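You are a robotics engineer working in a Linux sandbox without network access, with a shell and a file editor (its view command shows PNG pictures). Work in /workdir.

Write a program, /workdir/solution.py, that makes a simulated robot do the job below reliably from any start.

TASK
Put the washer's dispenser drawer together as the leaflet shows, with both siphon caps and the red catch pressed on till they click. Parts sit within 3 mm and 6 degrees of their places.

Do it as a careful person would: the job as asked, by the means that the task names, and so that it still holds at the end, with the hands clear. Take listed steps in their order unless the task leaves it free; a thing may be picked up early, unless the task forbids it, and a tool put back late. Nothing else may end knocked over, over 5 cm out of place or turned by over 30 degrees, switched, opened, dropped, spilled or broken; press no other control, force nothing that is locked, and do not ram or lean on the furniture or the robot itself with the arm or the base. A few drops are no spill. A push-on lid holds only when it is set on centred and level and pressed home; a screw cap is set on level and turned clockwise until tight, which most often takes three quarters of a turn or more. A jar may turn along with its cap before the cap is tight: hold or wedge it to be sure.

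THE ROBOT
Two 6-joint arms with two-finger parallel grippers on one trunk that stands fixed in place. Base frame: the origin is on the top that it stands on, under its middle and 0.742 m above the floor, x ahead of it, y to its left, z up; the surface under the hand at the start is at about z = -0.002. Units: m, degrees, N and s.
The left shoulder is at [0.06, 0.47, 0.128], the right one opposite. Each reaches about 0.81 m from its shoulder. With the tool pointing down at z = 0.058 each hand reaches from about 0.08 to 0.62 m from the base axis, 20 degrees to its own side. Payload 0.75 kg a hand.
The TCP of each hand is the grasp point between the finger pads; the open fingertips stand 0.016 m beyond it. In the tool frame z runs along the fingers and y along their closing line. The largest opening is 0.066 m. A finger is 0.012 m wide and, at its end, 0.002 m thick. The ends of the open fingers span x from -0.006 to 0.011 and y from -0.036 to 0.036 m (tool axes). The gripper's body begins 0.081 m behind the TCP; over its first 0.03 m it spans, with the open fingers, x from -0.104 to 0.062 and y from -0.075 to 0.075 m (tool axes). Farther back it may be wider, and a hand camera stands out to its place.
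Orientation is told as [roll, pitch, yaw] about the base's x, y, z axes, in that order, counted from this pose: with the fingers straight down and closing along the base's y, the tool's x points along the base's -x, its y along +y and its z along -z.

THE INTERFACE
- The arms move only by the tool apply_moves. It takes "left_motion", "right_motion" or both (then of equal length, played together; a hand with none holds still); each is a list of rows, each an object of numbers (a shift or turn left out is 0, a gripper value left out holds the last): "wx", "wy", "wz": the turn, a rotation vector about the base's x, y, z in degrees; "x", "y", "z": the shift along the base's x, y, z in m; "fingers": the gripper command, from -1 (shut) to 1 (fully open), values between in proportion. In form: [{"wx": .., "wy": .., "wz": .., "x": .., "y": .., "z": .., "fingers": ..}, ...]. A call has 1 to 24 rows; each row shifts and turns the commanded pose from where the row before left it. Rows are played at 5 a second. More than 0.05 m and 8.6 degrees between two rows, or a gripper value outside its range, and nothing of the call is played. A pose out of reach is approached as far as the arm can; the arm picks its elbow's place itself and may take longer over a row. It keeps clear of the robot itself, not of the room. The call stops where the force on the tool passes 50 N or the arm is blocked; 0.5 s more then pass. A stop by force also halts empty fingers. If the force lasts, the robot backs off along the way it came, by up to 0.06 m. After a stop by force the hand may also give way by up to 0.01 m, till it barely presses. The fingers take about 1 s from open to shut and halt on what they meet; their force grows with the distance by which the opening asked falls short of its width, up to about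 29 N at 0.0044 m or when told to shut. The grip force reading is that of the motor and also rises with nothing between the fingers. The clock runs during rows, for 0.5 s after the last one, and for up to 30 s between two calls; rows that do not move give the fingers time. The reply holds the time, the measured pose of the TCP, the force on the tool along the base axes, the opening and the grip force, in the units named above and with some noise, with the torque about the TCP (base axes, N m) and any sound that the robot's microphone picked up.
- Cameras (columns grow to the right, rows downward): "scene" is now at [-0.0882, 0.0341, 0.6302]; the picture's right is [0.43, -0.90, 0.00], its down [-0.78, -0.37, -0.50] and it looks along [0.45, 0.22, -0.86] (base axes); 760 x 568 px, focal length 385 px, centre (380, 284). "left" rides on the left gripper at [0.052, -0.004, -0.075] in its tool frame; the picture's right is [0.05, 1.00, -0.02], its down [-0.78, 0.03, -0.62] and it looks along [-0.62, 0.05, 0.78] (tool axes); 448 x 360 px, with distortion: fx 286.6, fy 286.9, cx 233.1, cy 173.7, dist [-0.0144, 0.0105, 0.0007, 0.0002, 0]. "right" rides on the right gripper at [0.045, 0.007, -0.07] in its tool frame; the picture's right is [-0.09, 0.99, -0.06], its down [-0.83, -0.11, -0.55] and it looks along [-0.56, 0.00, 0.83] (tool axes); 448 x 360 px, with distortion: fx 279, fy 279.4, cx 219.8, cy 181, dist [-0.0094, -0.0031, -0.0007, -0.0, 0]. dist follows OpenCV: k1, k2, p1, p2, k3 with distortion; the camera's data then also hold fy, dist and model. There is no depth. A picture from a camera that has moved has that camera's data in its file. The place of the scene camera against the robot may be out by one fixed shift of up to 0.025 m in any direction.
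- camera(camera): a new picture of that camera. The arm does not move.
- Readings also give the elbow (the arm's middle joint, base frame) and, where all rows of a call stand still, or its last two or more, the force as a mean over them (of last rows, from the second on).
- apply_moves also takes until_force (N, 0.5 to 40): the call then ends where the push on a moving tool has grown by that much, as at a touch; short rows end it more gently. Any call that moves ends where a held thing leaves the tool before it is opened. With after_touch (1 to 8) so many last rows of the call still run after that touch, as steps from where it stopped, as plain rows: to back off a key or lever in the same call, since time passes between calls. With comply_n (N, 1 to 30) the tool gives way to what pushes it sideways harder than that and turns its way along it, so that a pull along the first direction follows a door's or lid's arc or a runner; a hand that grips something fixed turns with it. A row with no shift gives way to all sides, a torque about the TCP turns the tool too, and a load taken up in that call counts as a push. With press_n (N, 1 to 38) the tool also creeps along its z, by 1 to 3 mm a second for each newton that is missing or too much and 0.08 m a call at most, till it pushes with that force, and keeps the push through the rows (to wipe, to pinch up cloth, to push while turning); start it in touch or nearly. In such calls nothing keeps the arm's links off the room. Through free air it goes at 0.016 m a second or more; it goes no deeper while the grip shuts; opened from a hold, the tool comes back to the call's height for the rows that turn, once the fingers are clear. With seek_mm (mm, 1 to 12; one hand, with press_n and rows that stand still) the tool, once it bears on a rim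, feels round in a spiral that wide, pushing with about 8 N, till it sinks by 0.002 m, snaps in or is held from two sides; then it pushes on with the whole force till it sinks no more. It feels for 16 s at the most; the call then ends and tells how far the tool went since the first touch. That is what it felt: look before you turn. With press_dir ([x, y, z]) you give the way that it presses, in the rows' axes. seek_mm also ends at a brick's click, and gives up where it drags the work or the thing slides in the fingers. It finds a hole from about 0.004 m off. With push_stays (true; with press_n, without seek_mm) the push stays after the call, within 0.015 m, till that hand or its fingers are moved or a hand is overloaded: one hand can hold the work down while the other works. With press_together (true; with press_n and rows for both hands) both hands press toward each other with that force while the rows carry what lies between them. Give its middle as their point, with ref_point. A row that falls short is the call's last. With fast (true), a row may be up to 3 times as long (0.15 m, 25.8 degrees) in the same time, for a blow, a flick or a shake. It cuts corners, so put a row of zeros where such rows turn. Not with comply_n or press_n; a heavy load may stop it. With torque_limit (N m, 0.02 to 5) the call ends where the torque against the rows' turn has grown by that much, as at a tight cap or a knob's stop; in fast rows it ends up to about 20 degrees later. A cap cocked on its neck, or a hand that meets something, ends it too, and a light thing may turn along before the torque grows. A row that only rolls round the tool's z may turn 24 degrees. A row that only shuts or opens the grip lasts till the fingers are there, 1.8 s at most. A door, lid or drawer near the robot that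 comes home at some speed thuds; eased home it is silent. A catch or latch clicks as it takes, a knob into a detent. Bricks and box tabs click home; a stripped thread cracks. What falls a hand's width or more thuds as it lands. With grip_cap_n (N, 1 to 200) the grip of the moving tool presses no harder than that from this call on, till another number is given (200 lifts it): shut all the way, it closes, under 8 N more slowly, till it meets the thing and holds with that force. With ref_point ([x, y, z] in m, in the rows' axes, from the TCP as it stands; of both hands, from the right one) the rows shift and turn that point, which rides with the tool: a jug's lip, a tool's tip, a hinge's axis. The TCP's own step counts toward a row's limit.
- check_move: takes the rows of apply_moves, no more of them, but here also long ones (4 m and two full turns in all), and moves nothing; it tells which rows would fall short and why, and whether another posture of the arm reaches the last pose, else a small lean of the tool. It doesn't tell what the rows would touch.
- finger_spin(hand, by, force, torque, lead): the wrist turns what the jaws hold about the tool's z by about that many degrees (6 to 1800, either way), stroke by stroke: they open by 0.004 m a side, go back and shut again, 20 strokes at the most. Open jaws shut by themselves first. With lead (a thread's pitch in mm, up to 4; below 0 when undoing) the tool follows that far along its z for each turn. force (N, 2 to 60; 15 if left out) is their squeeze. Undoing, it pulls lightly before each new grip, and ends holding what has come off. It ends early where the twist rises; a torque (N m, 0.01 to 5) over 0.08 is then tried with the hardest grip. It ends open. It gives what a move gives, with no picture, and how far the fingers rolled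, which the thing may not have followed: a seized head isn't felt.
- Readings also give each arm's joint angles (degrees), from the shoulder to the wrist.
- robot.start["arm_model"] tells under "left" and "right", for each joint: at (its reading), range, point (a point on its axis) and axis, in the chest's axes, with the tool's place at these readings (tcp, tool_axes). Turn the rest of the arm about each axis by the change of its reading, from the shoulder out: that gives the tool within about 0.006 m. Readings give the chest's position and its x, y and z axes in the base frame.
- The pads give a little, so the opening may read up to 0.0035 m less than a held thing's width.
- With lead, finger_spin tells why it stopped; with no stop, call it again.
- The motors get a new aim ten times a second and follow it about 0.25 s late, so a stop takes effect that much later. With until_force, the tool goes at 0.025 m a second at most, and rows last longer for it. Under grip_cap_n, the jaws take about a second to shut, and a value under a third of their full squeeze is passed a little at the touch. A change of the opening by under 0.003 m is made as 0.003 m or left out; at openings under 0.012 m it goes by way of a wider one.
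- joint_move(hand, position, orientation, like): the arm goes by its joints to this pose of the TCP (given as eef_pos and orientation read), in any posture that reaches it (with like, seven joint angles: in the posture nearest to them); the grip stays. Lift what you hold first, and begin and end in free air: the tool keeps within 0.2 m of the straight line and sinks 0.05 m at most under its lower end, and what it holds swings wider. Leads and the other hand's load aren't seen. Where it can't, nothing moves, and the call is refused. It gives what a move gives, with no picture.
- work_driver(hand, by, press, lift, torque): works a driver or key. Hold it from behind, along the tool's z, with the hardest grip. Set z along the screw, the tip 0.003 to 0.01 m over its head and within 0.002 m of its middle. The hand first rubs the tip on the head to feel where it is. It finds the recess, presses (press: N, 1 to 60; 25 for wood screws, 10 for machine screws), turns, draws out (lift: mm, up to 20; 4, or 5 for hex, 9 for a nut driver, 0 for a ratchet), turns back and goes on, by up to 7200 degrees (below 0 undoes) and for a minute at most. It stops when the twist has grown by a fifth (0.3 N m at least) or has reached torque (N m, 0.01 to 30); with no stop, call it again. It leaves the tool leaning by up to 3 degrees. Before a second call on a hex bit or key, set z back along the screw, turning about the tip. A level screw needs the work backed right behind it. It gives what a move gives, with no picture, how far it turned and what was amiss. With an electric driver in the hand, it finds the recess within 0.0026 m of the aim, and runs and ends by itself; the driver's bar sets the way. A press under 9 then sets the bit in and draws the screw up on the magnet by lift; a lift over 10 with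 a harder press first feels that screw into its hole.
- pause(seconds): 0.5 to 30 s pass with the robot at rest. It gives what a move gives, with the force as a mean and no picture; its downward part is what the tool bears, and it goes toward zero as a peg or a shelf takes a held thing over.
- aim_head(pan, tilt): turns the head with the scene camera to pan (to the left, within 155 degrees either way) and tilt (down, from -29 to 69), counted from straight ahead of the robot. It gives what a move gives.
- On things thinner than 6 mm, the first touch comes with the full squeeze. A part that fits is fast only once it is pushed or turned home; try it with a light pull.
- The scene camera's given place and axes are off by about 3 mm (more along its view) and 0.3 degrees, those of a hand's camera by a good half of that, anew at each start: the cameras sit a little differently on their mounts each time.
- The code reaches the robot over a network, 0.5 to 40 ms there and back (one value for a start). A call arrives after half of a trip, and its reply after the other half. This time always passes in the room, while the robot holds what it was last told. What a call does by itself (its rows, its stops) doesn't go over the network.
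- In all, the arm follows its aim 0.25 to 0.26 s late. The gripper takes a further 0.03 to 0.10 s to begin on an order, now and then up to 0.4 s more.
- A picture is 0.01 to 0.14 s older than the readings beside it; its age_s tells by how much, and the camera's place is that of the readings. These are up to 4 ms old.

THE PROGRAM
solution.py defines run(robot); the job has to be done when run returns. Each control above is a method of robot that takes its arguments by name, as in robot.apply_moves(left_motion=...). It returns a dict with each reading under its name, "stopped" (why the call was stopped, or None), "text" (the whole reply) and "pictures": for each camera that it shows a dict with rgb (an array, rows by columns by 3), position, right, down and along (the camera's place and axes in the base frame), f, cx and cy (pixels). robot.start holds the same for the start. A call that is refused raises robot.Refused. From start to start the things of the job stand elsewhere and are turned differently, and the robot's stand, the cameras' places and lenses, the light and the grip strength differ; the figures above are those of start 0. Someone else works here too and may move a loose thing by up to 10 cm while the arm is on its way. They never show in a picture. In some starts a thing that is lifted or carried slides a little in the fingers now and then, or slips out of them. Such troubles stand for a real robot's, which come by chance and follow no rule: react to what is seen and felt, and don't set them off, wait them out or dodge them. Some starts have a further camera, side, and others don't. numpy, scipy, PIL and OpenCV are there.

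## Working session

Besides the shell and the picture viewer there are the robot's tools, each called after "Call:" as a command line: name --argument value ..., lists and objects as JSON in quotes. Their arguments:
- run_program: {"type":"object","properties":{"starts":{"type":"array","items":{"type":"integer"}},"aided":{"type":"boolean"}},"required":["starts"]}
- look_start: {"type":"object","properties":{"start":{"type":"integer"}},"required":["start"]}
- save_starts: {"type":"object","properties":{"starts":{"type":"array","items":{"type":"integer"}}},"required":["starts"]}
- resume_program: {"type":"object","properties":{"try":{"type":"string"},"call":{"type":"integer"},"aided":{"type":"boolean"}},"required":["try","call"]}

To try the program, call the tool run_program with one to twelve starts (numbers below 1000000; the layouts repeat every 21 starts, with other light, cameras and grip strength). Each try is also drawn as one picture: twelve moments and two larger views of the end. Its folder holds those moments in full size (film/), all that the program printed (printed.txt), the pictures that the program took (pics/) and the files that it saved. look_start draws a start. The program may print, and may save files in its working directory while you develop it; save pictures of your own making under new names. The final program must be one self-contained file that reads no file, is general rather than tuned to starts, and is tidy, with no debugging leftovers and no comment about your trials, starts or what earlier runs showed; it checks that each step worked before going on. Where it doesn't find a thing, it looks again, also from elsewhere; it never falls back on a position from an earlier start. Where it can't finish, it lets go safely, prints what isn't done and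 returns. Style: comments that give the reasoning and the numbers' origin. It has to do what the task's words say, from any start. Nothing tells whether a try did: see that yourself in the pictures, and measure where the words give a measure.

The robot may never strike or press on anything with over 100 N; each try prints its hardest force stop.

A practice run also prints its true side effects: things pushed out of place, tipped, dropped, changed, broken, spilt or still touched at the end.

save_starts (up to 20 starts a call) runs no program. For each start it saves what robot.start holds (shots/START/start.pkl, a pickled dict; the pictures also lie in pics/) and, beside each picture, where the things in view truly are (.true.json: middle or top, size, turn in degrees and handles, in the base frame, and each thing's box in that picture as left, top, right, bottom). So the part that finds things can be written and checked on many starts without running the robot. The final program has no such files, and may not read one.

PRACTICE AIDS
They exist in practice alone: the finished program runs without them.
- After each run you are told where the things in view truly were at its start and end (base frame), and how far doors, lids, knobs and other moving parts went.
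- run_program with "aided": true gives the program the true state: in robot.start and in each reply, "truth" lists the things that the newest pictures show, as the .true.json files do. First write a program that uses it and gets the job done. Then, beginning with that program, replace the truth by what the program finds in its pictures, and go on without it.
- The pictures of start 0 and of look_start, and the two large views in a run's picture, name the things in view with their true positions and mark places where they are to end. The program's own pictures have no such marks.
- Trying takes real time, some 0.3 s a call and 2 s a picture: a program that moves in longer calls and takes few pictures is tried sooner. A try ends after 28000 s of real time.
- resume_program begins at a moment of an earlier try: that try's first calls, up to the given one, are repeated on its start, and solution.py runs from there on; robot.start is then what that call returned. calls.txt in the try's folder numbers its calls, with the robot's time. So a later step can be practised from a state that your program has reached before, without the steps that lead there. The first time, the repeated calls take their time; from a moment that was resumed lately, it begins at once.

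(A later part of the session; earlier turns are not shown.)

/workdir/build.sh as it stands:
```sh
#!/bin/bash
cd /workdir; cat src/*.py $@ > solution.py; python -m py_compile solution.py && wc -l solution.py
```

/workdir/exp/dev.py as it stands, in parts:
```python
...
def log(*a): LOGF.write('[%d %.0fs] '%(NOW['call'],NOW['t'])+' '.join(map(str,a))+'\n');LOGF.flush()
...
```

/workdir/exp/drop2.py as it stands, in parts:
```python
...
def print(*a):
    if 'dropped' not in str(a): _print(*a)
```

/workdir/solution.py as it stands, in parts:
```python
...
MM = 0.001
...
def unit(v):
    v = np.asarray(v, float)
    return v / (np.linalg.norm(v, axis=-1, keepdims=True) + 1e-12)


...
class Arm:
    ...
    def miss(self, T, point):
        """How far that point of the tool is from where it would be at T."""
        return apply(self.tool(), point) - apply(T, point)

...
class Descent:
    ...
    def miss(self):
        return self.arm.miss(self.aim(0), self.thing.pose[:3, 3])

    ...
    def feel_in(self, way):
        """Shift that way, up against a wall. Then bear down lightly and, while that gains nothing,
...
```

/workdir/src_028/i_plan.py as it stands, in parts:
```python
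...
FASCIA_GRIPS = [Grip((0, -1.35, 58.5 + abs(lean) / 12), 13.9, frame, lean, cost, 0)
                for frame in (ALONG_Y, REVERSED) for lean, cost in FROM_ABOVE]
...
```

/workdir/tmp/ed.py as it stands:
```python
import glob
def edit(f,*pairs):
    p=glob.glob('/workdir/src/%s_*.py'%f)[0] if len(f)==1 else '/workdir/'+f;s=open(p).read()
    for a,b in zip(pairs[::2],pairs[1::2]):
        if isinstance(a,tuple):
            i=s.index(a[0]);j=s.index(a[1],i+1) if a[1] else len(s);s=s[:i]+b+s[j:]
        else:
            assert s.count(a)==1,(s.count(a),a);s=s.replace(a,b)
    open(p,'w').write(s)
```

```bash
cd /workdir && grep -n "STEPS = " -B40 -A32 src/i_plan.py | head -150
```

```text
72-
73-# Each grip is as deep as the walls round the seat let the fingertips go. The gate is taken
74-# across its tab: the jaws then centre it where its slot is tightest, and the camera sees its face.
75-GATE_LEANS = [(-12, 0), (-24, 0.2), (0, 1), (-34, 1.6), (12, 3), (24, 4), (34, 5)]
76-GATE_GRIPS = (grips((0, 0, 42), 28, [ALONG_X], GATE_LEANS)
77-              + grips((0, 0, 42), 8, [ALONG_Y], FROM_ABOVE, 5)
78-              + grips((0, 0, 43), 28, [ALONG_X], ASLANT + CROSSWISE, 3, deeper=-4))
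79-CATCH_GRIPS = (grips((0, 0, 12), 28, [ALONG_X], ASLANT + FROM_ABOVE + CROSSWISE, deeper=-0.5)
80-               + grips((0, 0, 11), 22, [ALONG_Z, ALONG_Z @ REVERSED], FROM_ABOVE, 2))
81-INSERT_GRIPS = (grips((0, 0, 39.5), 52.4, [ALONG_X], FROM_ABOVE)
82-                + grips((0, 0, 42), 52.4, [ALONG_X], FROM_ABOVE, 0.5)
83-                + grips((0, 0, 41), 52.4, [ALONG_X], ASLANT + CROSSWISE, 3))
84-# One that has fallen over between walls is lifted out by its foot or by the side that is uppermost.
85-ON_ITS_SIDE = turn_y(90 * DEG) @ ALONG_X
86-INSERT_GRIPS += (grips((0, 0, 7), 52.4, [turn_x(math.pi) @ ALONG_X], FROM_ABOVE, 6)
87-                 + grips((22, 0, 23), 46, [ON_ITS_SIDE, ON_ITS_SIDE @ REVERSED], FROM_ABOVE, 6))
88-BLEACH_GRIPS = INSERT_GRIPS + grips((0, 24.6, 39), 3.2, [ALONG_Y, REVERSED], FROM_ABOVE + ASLANT, 6)
89-SOFTENER_GRIPS = INSERT_GRIPS + grips((0, 39.6, 39), 3.2, [ALONG_Y, REVERSED], FROM_ABOVE + ASLANT, 6)
90-CAP_GRIPS = (grips((0, 0, 48), 23, [ALONG_Y], ASLANT + FROM_ABOVE, deeper=2.5)
91-             + grips((0, 0, 29), 18, [ALONG_Y], CROSSWISE, deeper=2)
92-             + grips((0, 0, 27), 54, [ALONG_Z, ALONG_Z @ REVERSED], [(0, 0)], 4))
93-# A leaning fingertip's corner reaches lower, and has to stay above the bridge on the fascia's back.
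94-FASCIA_GRIPS = [Grip((0, -1.35, 58.5 + abs(lean) / 12), 13.9, frame, lean, cost, 0)
95-                for frame in (ALONG_Y, REVERSED) for lean, cost in FROM_ABOVE]
96-# A fascia that has fallen over is stood up by its top edge or, if it lies on its face, by a guide.
97-# Where no hand can do that, it is first moved by its handle, a guide or the bridge between those.
98-RAISING_GRIPS = [Scoop((0, -1.35, 64.2 + abs(lean) / 11), 13.9, frame, lean, abs(lean) / 6, 0)
99-                 for frame in (ALONG_Y, REVERSED) for lean in (0, 10, -10)]
100-RAISING_GRIPS += [Grip((x, 12.5, 34), 13.3, frame, lean, 0, 0) for x in (-37.3, 37.3)
101-                  for frame, lean in ((ALONG_X, 45), (ALONG_X @ REVERSED, -45))]
102-FLAT_HOLDS = [((0, -13.2, 20), 8, ALONG_Z.T), ((0, 10.7, 47.7), 5.5, ALONG_Z),
103-              ((-37.3, 10.7, 28), 13.3, ALONG_Z @ ALONG_X), ((37.3, 10.7, 28), 13.3, ALONG_Z @ ALONG_X)]
104-FLAT_GRIPS = [Grip(point, width, frame @ side, lean, cost + abs(point[0]) / 10, -abs(lean) / 15)
105-              for point, width, frame in FLAT_HOLDS for side in (ALONG_Y, REVERSED)
106-              for lean, cost in FROM_ABOVE]
107-DRAWER_GRIPS = (grips((-62.5, -15, 29), 3, [ALONG_X, ALONG_X @ REVERSED], FROM_ABOVE)
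108-                + grips((-28, 92, 29), 3, [ALONG_Y, REVERSED], FROM_ABOVE, 0.5))
109-
110-# The order is the leaflet's. Seats and rims follow from the measures in drawer_model, and the play
111-# is what those measures leave between each part and its seat (9 where it doesn't matter).
112:STEPS = [
113-    Step("gate", "drawer", (-28.5, 23.5, 4), 32, (0.5, 0.7, 9), GATE_GRIPS, watched=True),
114-    Step("catch", "drawer", (34, 75.5, 30.5), 11, (0.7, 0.7, 9), CATCH_GRIPS, clicks=True),
115-    Step("bleach insert", "drawer", (34, 30.5, 4), 32, (0.9, 0.9, 9), BLEACH_GRIPS),
116-    Step("softener insert", "drawer", (34, -41.5, 4), 52, (0.9, 0.9, 9), SOFTENER_GRIPS),
117-    Step("bleach cap", "bleach insert", (0, 0, 8), 28, (0.8, 0.8, 9), CAP_GRIPS,
118-         clicks=True, watched=True),
119-    Step("softener cap", "softener insert", (0, 0, 8), 28, (0.8, 0.8, 9), CAP_GRIPS,
120-         clicks=True, watched=True),
121-    # The fascia's guides drop between a plate and the taller front wall, with 0.6 mm to spare.
122-    Step("fascia", "drawer", (0, -99.8, 3), 48, (0.5, 1.2, 2), FASCIA_GRIPS,
123-         watched=True, sidles=(0, -2, 0)),
124-]
125-SLIDE = Step("drawer", None, (0, 0, 0), 0, 0, DRAWER_GRIPS)
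126-
127-# An arm takes a part, turned by `twin`, with a grip. `goal` is the twin of the part to put on
128-# its seat or, for a stop on the way, its pose on the table; there is none for standing it up.
129-Carry = collections.namedtuple("Carry", "arm grip twin goal is_stop")
130-
131-PICK_SPARE, DROP_SPARE = 16 * MM, 8 * MM  # how much wider than the part the jaws open
132-STOP_COST = 5  # in the units of Arm.strain, where 4 is a joint close to its limit
133-
134-
135-def raising(world, grip, T):
136-    """The poses of a fascia that lay at T, and of the tool, from the jaws' shutting till it stands."""
137-    if isinstance(grip, Scoop):
138-        heel = grip.HEEL * world.scale
139-        T = T @ pose(turn_x(grip.SLOPE), heel) @ pose(None, -heel)
140-    middle, facing = apply(T, FASCIA.shape.middle * world.scale), turn_z(heading(T[:3, 0]))
141-    for tilt in np.linspace(math.atan2(T[2, 1], T[2, 2]), 0, 7):
142-        U = FASCIA.resting(facing @ turn_x(tilt), middle, world.table, world.scale)
143-        yield U, U @ Grip.tool(grip, world.scale)
144-
```

```bash
cd /workdir; ls tmp | head -100
```

```text
a.png
b.png
ba0.py
bare.py
body.py
bodyfit.py
c_cap.png
c_catch.png
c_drawer.png
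c_gate.png
c_insert.png
c_panel.png
calib.py
carry.py
cls.py
col.py
crop.py
det.py
drops.py
dry.py
e1.py
e2.py
e3.py
e4.py
ed.py
ends.pkl
ends.py
errs.py
fake.py
fakephys.py
fing.py
fits_cap.pkl
fits_catch.pkl
fits_drawer.pkl
fits_gate.pkl
fits_insert.pkl
fits_panel.pkl
fk.py
fs.py
held.py
inhand.py
j2.py
j3.py
leaf.py
lg.sh
lib.py
mont.py
moved.py
none.py
o1.txt
o2
o2.txt
onl.py
onl2.py
ov.py
ov0.png
ov1.png
ov2.png
ov3.png
ov4.png
p0.txt
p1.txt
plans.py
plans0.py
plot.py
refine.py
replay.py
retrack.py
sag.py
sag2.py
servo.py
servo2.py
show.py
slides.py
slips.py
snap.py
steps.py
sum.sh
t1.py
t10.py
t11.py
t12.py
t13.py
t14.py
t15.py
t16.py
t17.pkl
t17.py
t2.py
t3.py
t4.py
t5.py
t6.py
t7.py
t8.py
t9.pkl
t9.py
tr.py
trials.py
tries.py
```

```bash
cd /workdir/tmp && cat tries.py; for r in 24 25 27 28 29; do python tries.py $r; done; grep -n "sidles" ../src/*.py
```

```text
import sys,re,glob
for r in sys.argv[1:]:
  for d in sorted(glob.glob('/workdir/runs/%03d_start%s'%(int(r.split('_')[0]),(r.split('_')+['*'])[1]))):
    o=[]
    for l in open(d+'/log.txt'):
        c=l[1:].split()[0];sh=lambda n:''.join(x[0] for x in n.split()) if ' ' in n else n[:2]
        m=re.search(r'PICK (.*) (left|right) lean (-?\d+)',l)
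        if m: o.append('%s%s:%s%s'%('| ' if not o or last!=m[1] else '',sh(m[1]),m[2][0].upper(),m[3]));last=m[1]
        elif 'LOWER' in l: stop='mouth 0.0' in l;o+=['stop']*stop
        elif 'SUNK' in l:
            if 'False' in l: o.append('x%.0f'%float(l.split()[-1][:-1]))
            elif not stop: o.append('in')
        elif 'PRESS' in l: o.append('P')
        elif 'snap' in l: o.append('snap')
        elif 'thud' in l: o.append('THUD@'+c)
        elif 'TROUBLE' in l: o.append('[%s %s]'%(c,' '.join(l.split('TROUBLE')[1].replace('the ','').split())[:26]))
        elif 'END cpu' in l: o.append('end '+c)
    print(d.split('/')[-1][4:].replace('start',''),' '.join(o))
115 | ga:L-34 in | ca:L-90 stop ca:L40 snap in | bi:L12 in | si:L34 in | bc:L40 snap in | sc:R40 in snap | dr:R0 | fa:R-24 in end 429
116 | ga:L-12 x26 in | ca:L-50 in P snap | bi:L0 in | si:L12 in | bc:L-50 in snap | sc:L45 in snap | fa:L24 [401 stopped in row 7 (left han] fa:R0 stop fa:R45 stop fa:L-12 [476 grip on fascia missed] fa:L-24 in end 549
117 | ga:L-12 in | ca:L90 stop ca:L35 in P snap | bi:L0 in | si:L12 in | bc:L90 stop bc:L40 in P snap | sc:R90 stop sc:L40 in P snap | fa:L-12 in fa:L0 [552 fascia lies otherwise than] fa:L0 [566 grip on fascia missed] fa:L12 [583 grip on fascia missed] fa:L-12 [599 grip on fascia missed] fa:L12 in end 671
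118 | ga:L-12 in | ca:L90 stop ca:R45 snap in | bi:L0 in | si:L0 in | bc:L63 stop bc:L40 in P snap | sc:L40 in P snap | fa:L12 in end 497
119 | ga:L-24 in | ca:R45 in P snap | bi:L0 in | si:L0 in | bc:R-90 stop bc:L40 in snap | sc:L90 stop sc:L40 snap in | fa:R0 stop fa:L0 [464 stopped in row 4 (left han] fa:L63 stop fa:L45 stop fa:L0 in end 596
120 | ga:L-34 in | ca:L35 in P snap | bi:L0 in | si:L0 in | bc:L90 stop bc:L40 in P snap | sc:L35 in snap | dr:L12 | fa:R0 stop fa:L12 in end 517
121 | ga:L-12 in | ca:R-90 stop ca:L35 snap in | bi:L0 in | si:L24 in | bc:L40 in P snap | sc:L0 stop sc:L40 in P snap | fa:R0 stop fa:L-12 in end 522
122 | ga:L-12 in | ca:R75 stop ca:L40 in P snap | bi:L0 in | si:L0 in | bc:L90 stop bc:L40 in P snap | sc:L45 in P snap | fa:R12 stop fa:L12 in end 548
123 | ga:L-12 in | ca:L45 in snap | bi:L0 in | si:L0 in | bc:L90 stop bc:L40 in P snap | sc:L45 in P snap | fa:L0 in end 467
124 | ga:R-12 in | ca:L90 stop ca:L-50 snap in | bi:L24 in | si:L12 [204 softener insert isn't wher] si:L-12 in | bc:L-50 in P snap | sc:L40 in P snap | fa:R24 stop fa:L0 in end 525
125 | ga:L-24 in | ca:L90 stop ca:L40 in P snap | bi:L0 in | si:L0 in | bc:L90 stop bc:L40 in P snap | sc:L-50 in P snap | fa:R0 stop fa:L12 in end 542
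129 | ga:L-12 in | ca:R-90 stop ca:L40 in P snap | bi:L12 in | si:L0 in | bc:L35 snap in | sc:L45 snap in | fa:R0 stop fa:L0 in end 470
126 | ga:L-12 [57 dropped] ga:L90 stop ga:L40 in | ca:R-90 stop [158 dropped] ca:L35 in P snap | bi:L0 [261 dropped] bi:L90 stop bi:L34 in | si:L0 [349 dropped] si:L12 in | bc:L63 stop [426 dropped] bc:L110 stop bc:L40 in snap | sc:L-45 in snap | fa:R0 stop [583 dropped] fa:R45 stop fa:L-12 in end 677
127 | ga:L-24 [55 dropped] [110 gate hasn't been found yet] | ca:R-90 stop [186 dropped] ca:L-90 stop ca:L40 in P snap | bi:L0 [298 dropped] bi:L0 in | si:L0 [360 dropped] si:L40 [370 softener insert isn't wher] si:L45 [377 softener insert isn't wher] si:L40 [384 softener insert isn't wher] si:L45 x27 x27 in | bc:L90 stop [496 dropped] bc:L-90 stop bc:L40 in P snap | sc:L90 stop sc:L40 x37 x36 [704 stopped in row 3 (left han] x37 in [885 drawer hasn't been found y] [939 softener cap hasn't been f] | fa:R0 stop [996 dropped] fa:R45 stop fa:R0 stop fa:L0 in fa:L0 in end 1210
128 | ga:L-12 THUD@54 [55 dropped] ga:L-110 stop ga:L90 [89 gate isn't where it was] ga:L-90 stop ga:L-90 stop ga:L45 in | ca:L40 [212 dropped] [217 no grip takes catch to its] [239 no grip takes catch to its] [247 no grip takes catch to its] [255 no grip takes catch to its] [263 no grip takes catch to its] [271 no grip takes catch to its] [279 no grip takes catch to its] [287 no grip takes catch to its] [295 no grip takes catch to its] [303 no grip takes catch to its] [311 no grip takes catch to its] [319 no grip takes catch to its] [327 no grip takes catch to its] | bi:L0 [355 dropped] [393 bleach insert hasn't been ] end 433
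130 | ga:L-12 [56 dropped] ga:L-24 in | ca:L35 THUD@141 [142 dropped] ca:L87 stop ca:L35 in P snap | bi:L0 [260 dropped] bi:L12 in | si:L0 [329 dropped] [370 softener insert hasn't bee] end 413
132 | ga:L-12 [56 dropped] [100 gate hasn't been found yet] | ca:R40 THUD@155 [156 dropped] ca:R-45 in P snap | bi:R12 [253 stopped in row 7 (right ha] bi:R12 [273 dropped] bi:R24 in | si:L0 [338 dropped] [386 softener insert hasn't bee] end 426
135 | ga:L-24 [56 dropped] ga:L90 stop ga:L40 in | ca:L90 stop ca:L40 [199 catch lies otherwise than ] ca:L-90 stop [215 dropped] ca:L40 in P snap | bi:L0 [300 dropped] bi:L-90 stop bi:L34 in | si:L0 [411 dropped] si:L0 in | bc:L90 stop [478 dropped] bc:L-90 stop bc:L40 in P snap | sc:L45 in P snap | fa:L-12 [674 dropped] fa:L-24 in end 743
127 | ga:L-24 in | ca:R-90 stop ca:L40 in P snap | bi:L0 [198 dropped] bi:L45 THUD@218 [219 dropped] bi:L34 in | si:L0 [319 dropped] si:L0 [340 dropped] [381 softener insert hasn't bee] si:L12 in | bc:L40 in P snap [513 no grip takes softener cap] [517 no grip takes softener cap] [519 no grip takes softener cap] [521 no grip takes softener cap] [523 no grip takes softener cap] [525 no grip takes softener cap] [527 no grip takes softener cap] [529 no grip takes softener cap] [531 no grip takes softener cap] [533 no grip takes softener cap] [535 no grip takes softener cap] [537 no grip takes softener cap] [539 no grip takes softener cap] [541 no grip takes softener cap] | fa:R-24 [567 dropped] fa:R0 stop fa:L24 in end 662
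128 | ga:L-12 in | ca:L40 in snap | bi:L0 [158 dropped] bi:L-50 [180 dropped] bi:L69 stop bi:L34 in | si:L0 [274 dropped] [312 softener insert hasn't bee] si:L0 stop [336 dropped] si:L0 in | bc:L45 snap in | sc:R45 in snap | fa:L0 [540 dropped] fa:L0 in end 606
130 | ga:L-12 in | ca:L35 in P snap | bi:L0 [174 dropped] bi:L12 [194 dropped] bi:L-12 in | si:L0 [258 dropped] si:L40 stop [287 dropped] si:L-38 stop si:L34 in | bc:L45 in snap | sc:L40 in P snap | fa:L12 [530 dropped] fa:L-45 stop fa:L0 in end 639
132 | ga:L-12 in | ca:R40 in P snap | bi:R24 [180 dropped] bi:L45 [195 bleach insert lies otherwi] bi:R40 [201 bleach insert lies otherwi] bi:L40 [220 dropped] bi:L45 in | si:L0 [288 dropped] si:L0 [308 dropped] [355 softener insert hasn't bee] si:L90 stop si:L34 [403 softener insert has swivel] in | bc:L45 in P snap | sc:L40 in P snap | fa:R34 [605 dropped] fa:R0 stop fa:R0 stop fa:L0 in end 728
136 | ga:L-34 in | ca:R90 stop ca:L40 in P snap | bi:L12 [209 dropped] bi:L-12 THUD@228 [229 dropped] bi:L24 in | si:L34 [293 dropped] [338 softener insert hasn't bee] si:L24 [360 dropped] [406 softener insert hasn't bee] si:L45 in | bc:L40 in P snap | sc:R40 in P snap | dr:R0 | fa:R-24 [679 dropped] fa:R0 stop fa:R24 in end 774
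137 | ga:L-12 in | ca:L-50 snap in | bi:L0 THUD@157 [158 dropped] bi:L12 [178 dropped] bi:L45 in | si:L12 [247 dropped] si:L12 [269 dropped] si:L12 in | bc:L-45 in P snap | sc:R45 in P snap | fa:L24 THUD@498 [499 dropped] fa:L12 in end 561
138 | ga:L-12 in | ca:L90 stop ca:L35 in P snap | bi:L0 [214 dropped] [255 bleach insert hasn't been ] bi:L40 [279 dropped] bi:L34 in | si:L12 [349 dropped] si:L0 THUD@383 [384 dropped] si:L0 in | bc:L90 stop bc:L40 in P snap | sc:R90 stop sc:L40 in snap | fa:L-12 [640 dropped] fa:L0 in end 715
139 | ga:L-12 in | ca:L90 stop ca:R40 in P snap | bi:L0 [203 dropped] bi:L12 [224 dropped] [268 bleach insert hasn't been ] bi:L-146 stop bi:L34 in | si:L0 [369 dropped] [411 softener insert hasn't bee] si:L35 stop THUD@435 [436 dropped] si:L-12 in | bc:L63 stop bc:L40 in P snap | sc:L40 in P snap | fa:L12 THUD@681 [682 dropped] fa:L0 stop fa:L0 stop fa:L0 in end 796
140 | ga:L-12 in | ca:R45 snap in | bi:L0 in | si:L0 in | bc:R-90 stop bc:L40 in snap | sc:L90 stop sc:L40 in snap | fa:R0 stop fa:L0 in end 470
141 | ga:L-34 in | ca:L40 in P snap | bi:L0 in | si:L0 in | bc:L90 stop bc:L40 in P snap | sc:L35 in P snap | dr:L12 | fa:R0 stop fa:L12 in end 537
142 | ga:L-12 in | ca:R-90 stop ca:L40 in P snap | bi:L0 in | si:L24 in | bc:L40 in P snap | sc:L0 stop sc:L40 in P snap | fa:R0 stop fa:L0 in end 560
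143 | ga:L-12 in | ca:R75 stop ca:L40 in P snap | bi:L0 in | si:L-24 in | bc:L90 stop bc:L40 in snap | sc:L45 in P snap | fa:R12 stop fa:L12 in end 517
144 | ga:L-12 in | ca:L45 snap in | bi:L0 in | si:L0 in | bc:L90 stop bc:L40 in P snap | sc:L45 in P snap | fa:L0 in end 451
145 | ga:R-12 in | ca:L90 stop ca:L35 in P snap | bi:L24 in | si:L12 in | bc:L-50 in P snap | sc:L40 in snap | fa:R24 stop fa:L0 in end 507
146 | ga:L-24 in | ca:L90 stop ca:L40 x7 x8 in P snap | bi:L0 in | si:L0 in | bc:L90 stop bc:L40 in snap | sc:L-50 in P snap | fa:R0 stop fa:L12 [499 fascia isn't where it was] fa:L0 in end 571
155 | ga:L-24 in | ca:R40 stop ca:L0 in P snap | bi:L0 in | si:L-12 in | bc:L40 in P snap | sc:L40 in snap | dr:L0 | fa:R0 stop fa:L34 in end 524
159 | ga:L-12 in | ca:L90 stop ca:L35 x12 in P snap | bi:L0 in | si:L12 in | bc:L90 stop bc:L40 snap in | sc:R-90 stop sc:L40 snap in | fa:L-12 in end 515
160 | ga:L-12 in | ca:L90 stop ca:R40 in P snap | bi:L0 in | si:L0 in | bc:L63 stop bc:L40 in P snap | sc:L40 in P snap | fa:L12 in end 529
176 | ga:L-24 in | ca:R40 stop ca:L0 in snap | bi:L0 in | si:L-12 in | bc:L40 in snap | sc:L40 snap in | dr:L0 | fa:R0 stop fa:L34 in end 474
218 | ga:L-24 in | ca:R40 stop ca:L0 in P snap | bi:L0 in | si:L-12 in | bc:L40 in P snap | sc:L40 in P snap | dr:L0 | fa:R0 stop fa:L34 in end 542
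147 | ga:L-12 in | ca:L-90 stop ca:L40 snap in | bi:L0 in | si:L0 [208 dropped] si:L12 in | bc:L0 stop bc:L40 snap in | sc:L-45 snap in | fa:R0 stop [405 dropped] fa:R45 stop fa:R0 stop [458 dropped] fa:R0 stop [495 stopped in row 23 (right h] fa:R45 stop fa:L24 in end 587
150 | ga:L-12 in | ca:R-90 stop ca:L45 in snap | bi:L12 in | si:L0 THUD@222 [223 dropped] si:L0 in | bc:L35 in snap | sc:L45 in snap | fa:R0 stop [413 dropped] fa:R45 stop fa:L-24 [463 dropped] fa:R39 stop fa:R45 stop fa:L0 in end 598
152 | ga:L-12 in | ca:R45 snap in | bi:L0 in | si:L24 [216 dropped] [259 softener insert hasn't bee] si:L0 in | bc:L-90 stop bc:L40 in P snap | sc:L90 stop sc:L40 in P snap | fa:R0 stop [533 dropped] fa:R12 stop [553 dropped] fa:R0 [570 grip on fascia missed] fa:R12 [585 grip on fascia missed] fa:R45 stop fa:R0 stop fa:L0 in end 724
154 | ga:L-34 in | ca:L-90 stop ca:L35 in P snap | bi:L0 in | si:L0 [247 dropped] si:L0 in | bc:L-90 stop bc:L40 in P snap | sc:L40 in P snap | fa:L0 THUD@492 [493 dropped] fa:R63 stop [517 dropped] fa:R45 stop fa:L-12 in end 614
156 | ga:L-24 in | ca:L-90 stop ca:L40 in P snap | bi:L0 in | si:L0 [247 dropped] si:L0 in | bc:L-90 stop bc:L40 in P snap | sc:L45 in P snap | fa:L-12 THUD@488 [489 dropped] fa:L0 [511 dropped] fa:L0 stop fa:L45 stop fa:L12 in end 624
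161 | ga:L-12 in | ca:R45 in P snap | bi:L0 in | si:L0 [217 dropped] si:L45 [227 softener insert lies other] si:L40 stop si:L0 in | bc:R-90 stop bc:L40 in P snap | sc:L90 stop sc:L40 in P snap | fa:R0 stop [523 dropped] fa:L24 [544 dropped] [597 fascia hasn't been found y] fa:R0 stop fa:R45 stop fa:L-24 in end 728
162 | ga:L-34 in | ca:L40 in P snap | bi:L0 in | si:L12 [229 dropped] si:L-12 in | bc:L90 stop bc:L40 in snap | sc:L35 in P snap | dr:L0 | fa:R0 stop [491 dropped] fa:R0 stop fa:R45 [526 fascia isn't where it was] fa:R-45 stop fa:R0 stop [577 dropped] fa:L24 [712 drawer isn't where it was] [736 stopped in row 11 (left ha] fa:L0 stop fa:L0 [789 stopped in row 7 (left han] fa:L0 stop fa:L12 in end 886
163 | ga:L-12 in | ca:R-90 stop ca:L40 in P snap | bi:L0 in | si:L24 [248 dropped] si:L-12 in | bc:L40 in P snap | sc:L0 stop sc:L40 in P snap | fa:R0 stop [496 dropped] fa:R0 stop [516 dropped] fa:L63 stop fa:L-45 stop fa:L0 in end 636
164 | ga:L-12 x35 in | ca:R75 stop ca:L45 in P snap | bi:L0 in | si:L-24 [259 dropped] si:L0 in | bc:L90 stop bc:L40 in snap | sc:L45 in snap | fa:R12 stop [470 dropped] fa:R-45 stop fa:L34 THUD@521 [522 dropped] fa:R0 stop fa:L0 in end 628
165 | ga:L-12 in | ca:L45 in P snap | bi:L0 in | si:L0 [220 dropped] si:L45 stop si:L0 in | bc:L90 stop bc:L40 in P snap | sc:L45 in P snap | fa:L12 stop [492 dropped] fa:L0 stop [512 dropped] fa:L0 stop fa:L45 stop fa:L-12 in end 637
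../src/i_plan.py:63:    camera sees badly is `watched` by the other hand's. One that `sidles` comes down that far
../src/i_plan.py:67:                 clicks=False, watched=False, sidles=(0, 0, 0)):
../src/i_plan.py:70:        self.clicks, self.watched, self.sidles = clicks, watched, np.array(sidles) * MM
../src/i_plan.py:123:         watched=True, sidles=(0, -2, 0)),
../src/k_task.py:373:            descent.offset = np.r_[offset, 0] * MM + step.sidles
../src/k_task.py:380:            if step.sidles.any():
../src/k_task.py:381:                arrived = descent.feel_in(-2 * step.sidles) and descent.sink(guided=True)
```

```bash
cd /workdir/tmp && cat > fas.py <<'E'
import sys,re,glob
for r in sys.argv[1:]:
  for d in sorted(glob.glob('/workdir/runs/%03d_start%s'%(int(r.split('_')[0]),(r.split('_')+['*'])[1]))):
    L=open(d+'/log.txt').read().split('\n')
    idx=[i for i,l in enumerate(L) if 'LOWER fascia' in l and 'mouth 0.0' not in l]
    for i in idx:
        mouth=float(L[i].split()[-1]);o=[];looks=0
        for l in L[i+1:]:
            if 'look' in l and 'ONL' not in l: looks+=1;continue
            if 'sink' in l or 'STEP' in l: break
            m=re.search(r'\]\s+\((\S+) (\S+) (\S+)\).*F \((\S+) (\S+) (\S+)\)',l)
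            if m and looks>=3: o.append('%.0f/%.0f%s'%(float(m[2]),float(m[3])-mouth,'!' if float(m[6])>6 else ''))
        print(d.split('/')[-1][9:],' '.join(o[:40]))
E
python fas.py 28 29; sed -n 55,72p ../src/i_plan.py
```

```text
140 -2/10 -3/8 -2/4 -2/2 -0/2 0/1 0/-0 0/-3 1/-4! 1/-3 1/-4 2/-7 2/-9 2/-11 2/-13
141 -3/8 -2/2 -1/2 -2/6 -1/4 -3/2 -2/6 -2/2 1/3 1/3 1/1 1/-2 2/-6 2/-7 2/-9 2/-12
142 -2/7 -2/3 -2/2 -0/2 2/2 2/-0 2/-3 2/-5 2/-7 2/-10 2/-12
143 -2/6 -2/3 -2/2 -2/7 -2/2 -1/2 1/3 0/0 0/-2 0/-4 1/-6 1/-9 1/-10 1/-13
144 -2/10 -2/10 -2/8 -2/2 1/1 1/2 2/0 2/-3 2/-7 2/-12
145 -2/6 -2/6 -1/2 -1/2 1/2 4/-1 2/-3! 4/-6 2/-11 2/-15
146 -1/7 -1/7 -2/6 -1/2 -3/6 -2/3 -2/2 -1/2 -0/2 0/-0 1/-3 1/-5 1/-8 2/-12
155 -2/9 -2/9 -2/6 -3/3 -1/2 2/3 1/0 2/-3 2/-6 2/-9 2/-12
159 -1/9 -1/8 -2/4 -1/2 0/3 2/3 1/0 2/-2 2/-3 2/-5 2/-8 2/-11 2/-13
160 0/10 -1/7 -2/5 -2/2 -1/2 -3/5 -1/5 -2/3 1/2 2/2 2/-1 2/-3 2/-5 2/-8 2/-11 2/-14
176 -2/7 -2/7 -2/6 -2/1 -1/3 1/3 2/1 2/-2 2/-5 2/-7 2/-11
218 -1/7 -2/3 -2/2 -2/6 -2/2 1/2 2/2 2/-1 2/-4 3/-8 1/-11 2/-14
147 -1/9 -1/5 -2/4 -1/1 -0/3 2/3 2/-0 1/-4 3/-6 2/-9 2/-13
150 
150 -4/9 -2/6 -2/4 -2/4 -2/2 -2/5 -3/5 -2/3 -1/2 1/2 1/-1 1/-3 2/-5 2/-7 2/-8 2/-10 2/-13
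152 -2/7 -3/2 -2/2 -3/7 -2/6 -2/4 -0/7 -2/6 -2/0 -2/7 -2/3 -3/2 -2/7 -2/2 -1/3 2/3 2/1 2/-2 1/-4 2/-6 2/-7 2/-9 1/-10 2/-13
154 
154 -2/8 -2/4 -2/2 -0/2 0/2 1/1 2/-1 2/-3 2/-5 2/-7 1/-9 2/-11 2/-12
156 
156 
156 -2/8 -1/2 -2/2 1/2 2/2 2/-1 2/-4 2/-5 2/-7 2/-10 2/-13
161 
161 -3/10 -3/8 -1/4 -1/1 -0/1 1/2 1/-1 2/-3! 2/-3 2/-3 1/-4 1/-6 1/-9 1/-12
162 0/14 -0/9 -1/7 -0/6 -1/7! -1/6! 1/6 1/6 -0/6! 1/7 1/6 -0/5! 1/5 0/5! 0/8 -0/5! 0/5 2/5 2/5 3/5 4/5! 4/5 4/5 4/5! 4/5 4/5 3/5! 5/5 5/5 5/5! 5/4 5/4! 6/14 1/7 0/8 -1/8! -1/8! -1/8 -1/8! -1/7!
162 -3/9 -3/8 -4/7 -2/2 0/0 1/2 1/2 1/1 2/-3 2/-4 1/-5 2/-6 2/-6 2/-10 2/-13
163 -1/8 -3/4 -4/3 -3/9 -3/5 -2/2 -1/1 2/3 2/0 2/-3 2/-4 3/-4 3/-5! 3/-7 2/-9 2/-12
164 
164 -3/6 -1/5 -3/3 -2/8 -3/4 -1/-0 -2/5 -2/5 -2/2 -2/7 -2/5 -2/2 -1/2 -0/3 1/1 1/-1 1/-3 1/-4 1/-6 2/-7 2/-9 1/-12
165 -3/7 -1/2 -3/2 -2/6 -2/6 -2/2 -2/5 -2/5 -1/3 -1/1 1/2 1/-1 2/-3 2/-6 2/-8 2/-10 2/-14
def grips(point, width, frames, leans, cost=0.0, deeper=0.0):
    return [Grip(point, width, frame, lean, cost + extra, deeper)
            for frame in frames for lean, extra in leans]


class Step:
    """A part and its seat on its `ground`, the height over the seat at which it meets the rim, and
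    how closely it has to be placed there along each axis (all in mm). A part that the hand's own
    camera sees badly is `watched` by the other hand's. One that `sidles` comes down that far
    beside its seat and feels its way in from there."""

    def __init__(self, name, ground, seat, mouth, play, all_grips,
                 clicks=False, watched=False, sidles=(0, 0, 0)):
        self.name, self.ground, self.grips = name, ground, all_grips
        self.seat, self.mouth, self.play = np.array(seat) * MM, mouth * MM, np.array(play) * MM
        self.clicks, self.watched, self.sidles = clicks, watched, np.array(sidles) * MM
```

```bash
cd /workdir/tmp && cat > e9.py <<'E'
from ed import edit
edit('j', '''        sideways corrections are made on the way down, and from higher up again if need be."""
''','''        sideways corrections are made on the way down, and from higher up again if need be."""
''', '''            else:
                rise += 4 * MM
''','''            else:
                rise = max(rise, self.miss()[2]) + 4 * MM  # it may have come to bear on something
''', '''    def feel_in(self, way):
        """Shift that way, up against a wall. Then bear down lightly and, while that gains nothing,
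        sway along the wall. True once past the rim."""
        for free in (True, False):
''','''    def feel_in(self, aside):
        """Shift back from `aside` and 2 mm more, up against a wall. Then bear down lightly and, while
        that gains nothing, sway along the wall. True once past the rim."""
        if self.miss()[2] > self.mouth + 4.5 * MM:  # it has landed on that wall, and would drag it along
            return False
        way = -aside - unit(aside) * 2 * MM
        for free in (True, False):
''')
edit('k','descent.feel_in(-2 * step.sidles)','descent.feel_in(step.sidles)')
edit('i','sidles=(0, -2, 0)','sidles=(0, -3.5, 0)')
E
python e9.py; cd .. && ./build.sh exp/dev.py && grep -n "def unit" -A3 solution.py
```

```text
2523 solution.py
35:def unit(v):
36-    v = np.asarray(v, float)
37-    return v / (np.linalg.norm(v, axis=-1, keepdims=True) + 1e-12)
38-
```

```bash
cd /workdir/tmp && python - <<'E'
from ed import edit
edit('i','48, (0.5, 1.2, 2), FASCIA_GRIPS','48, (0.5, 1.5, 2), FASCIA_GRIPS')
E
cd .. && ./build.sh exp/dev.py
```

```text
2523 solution.py
```

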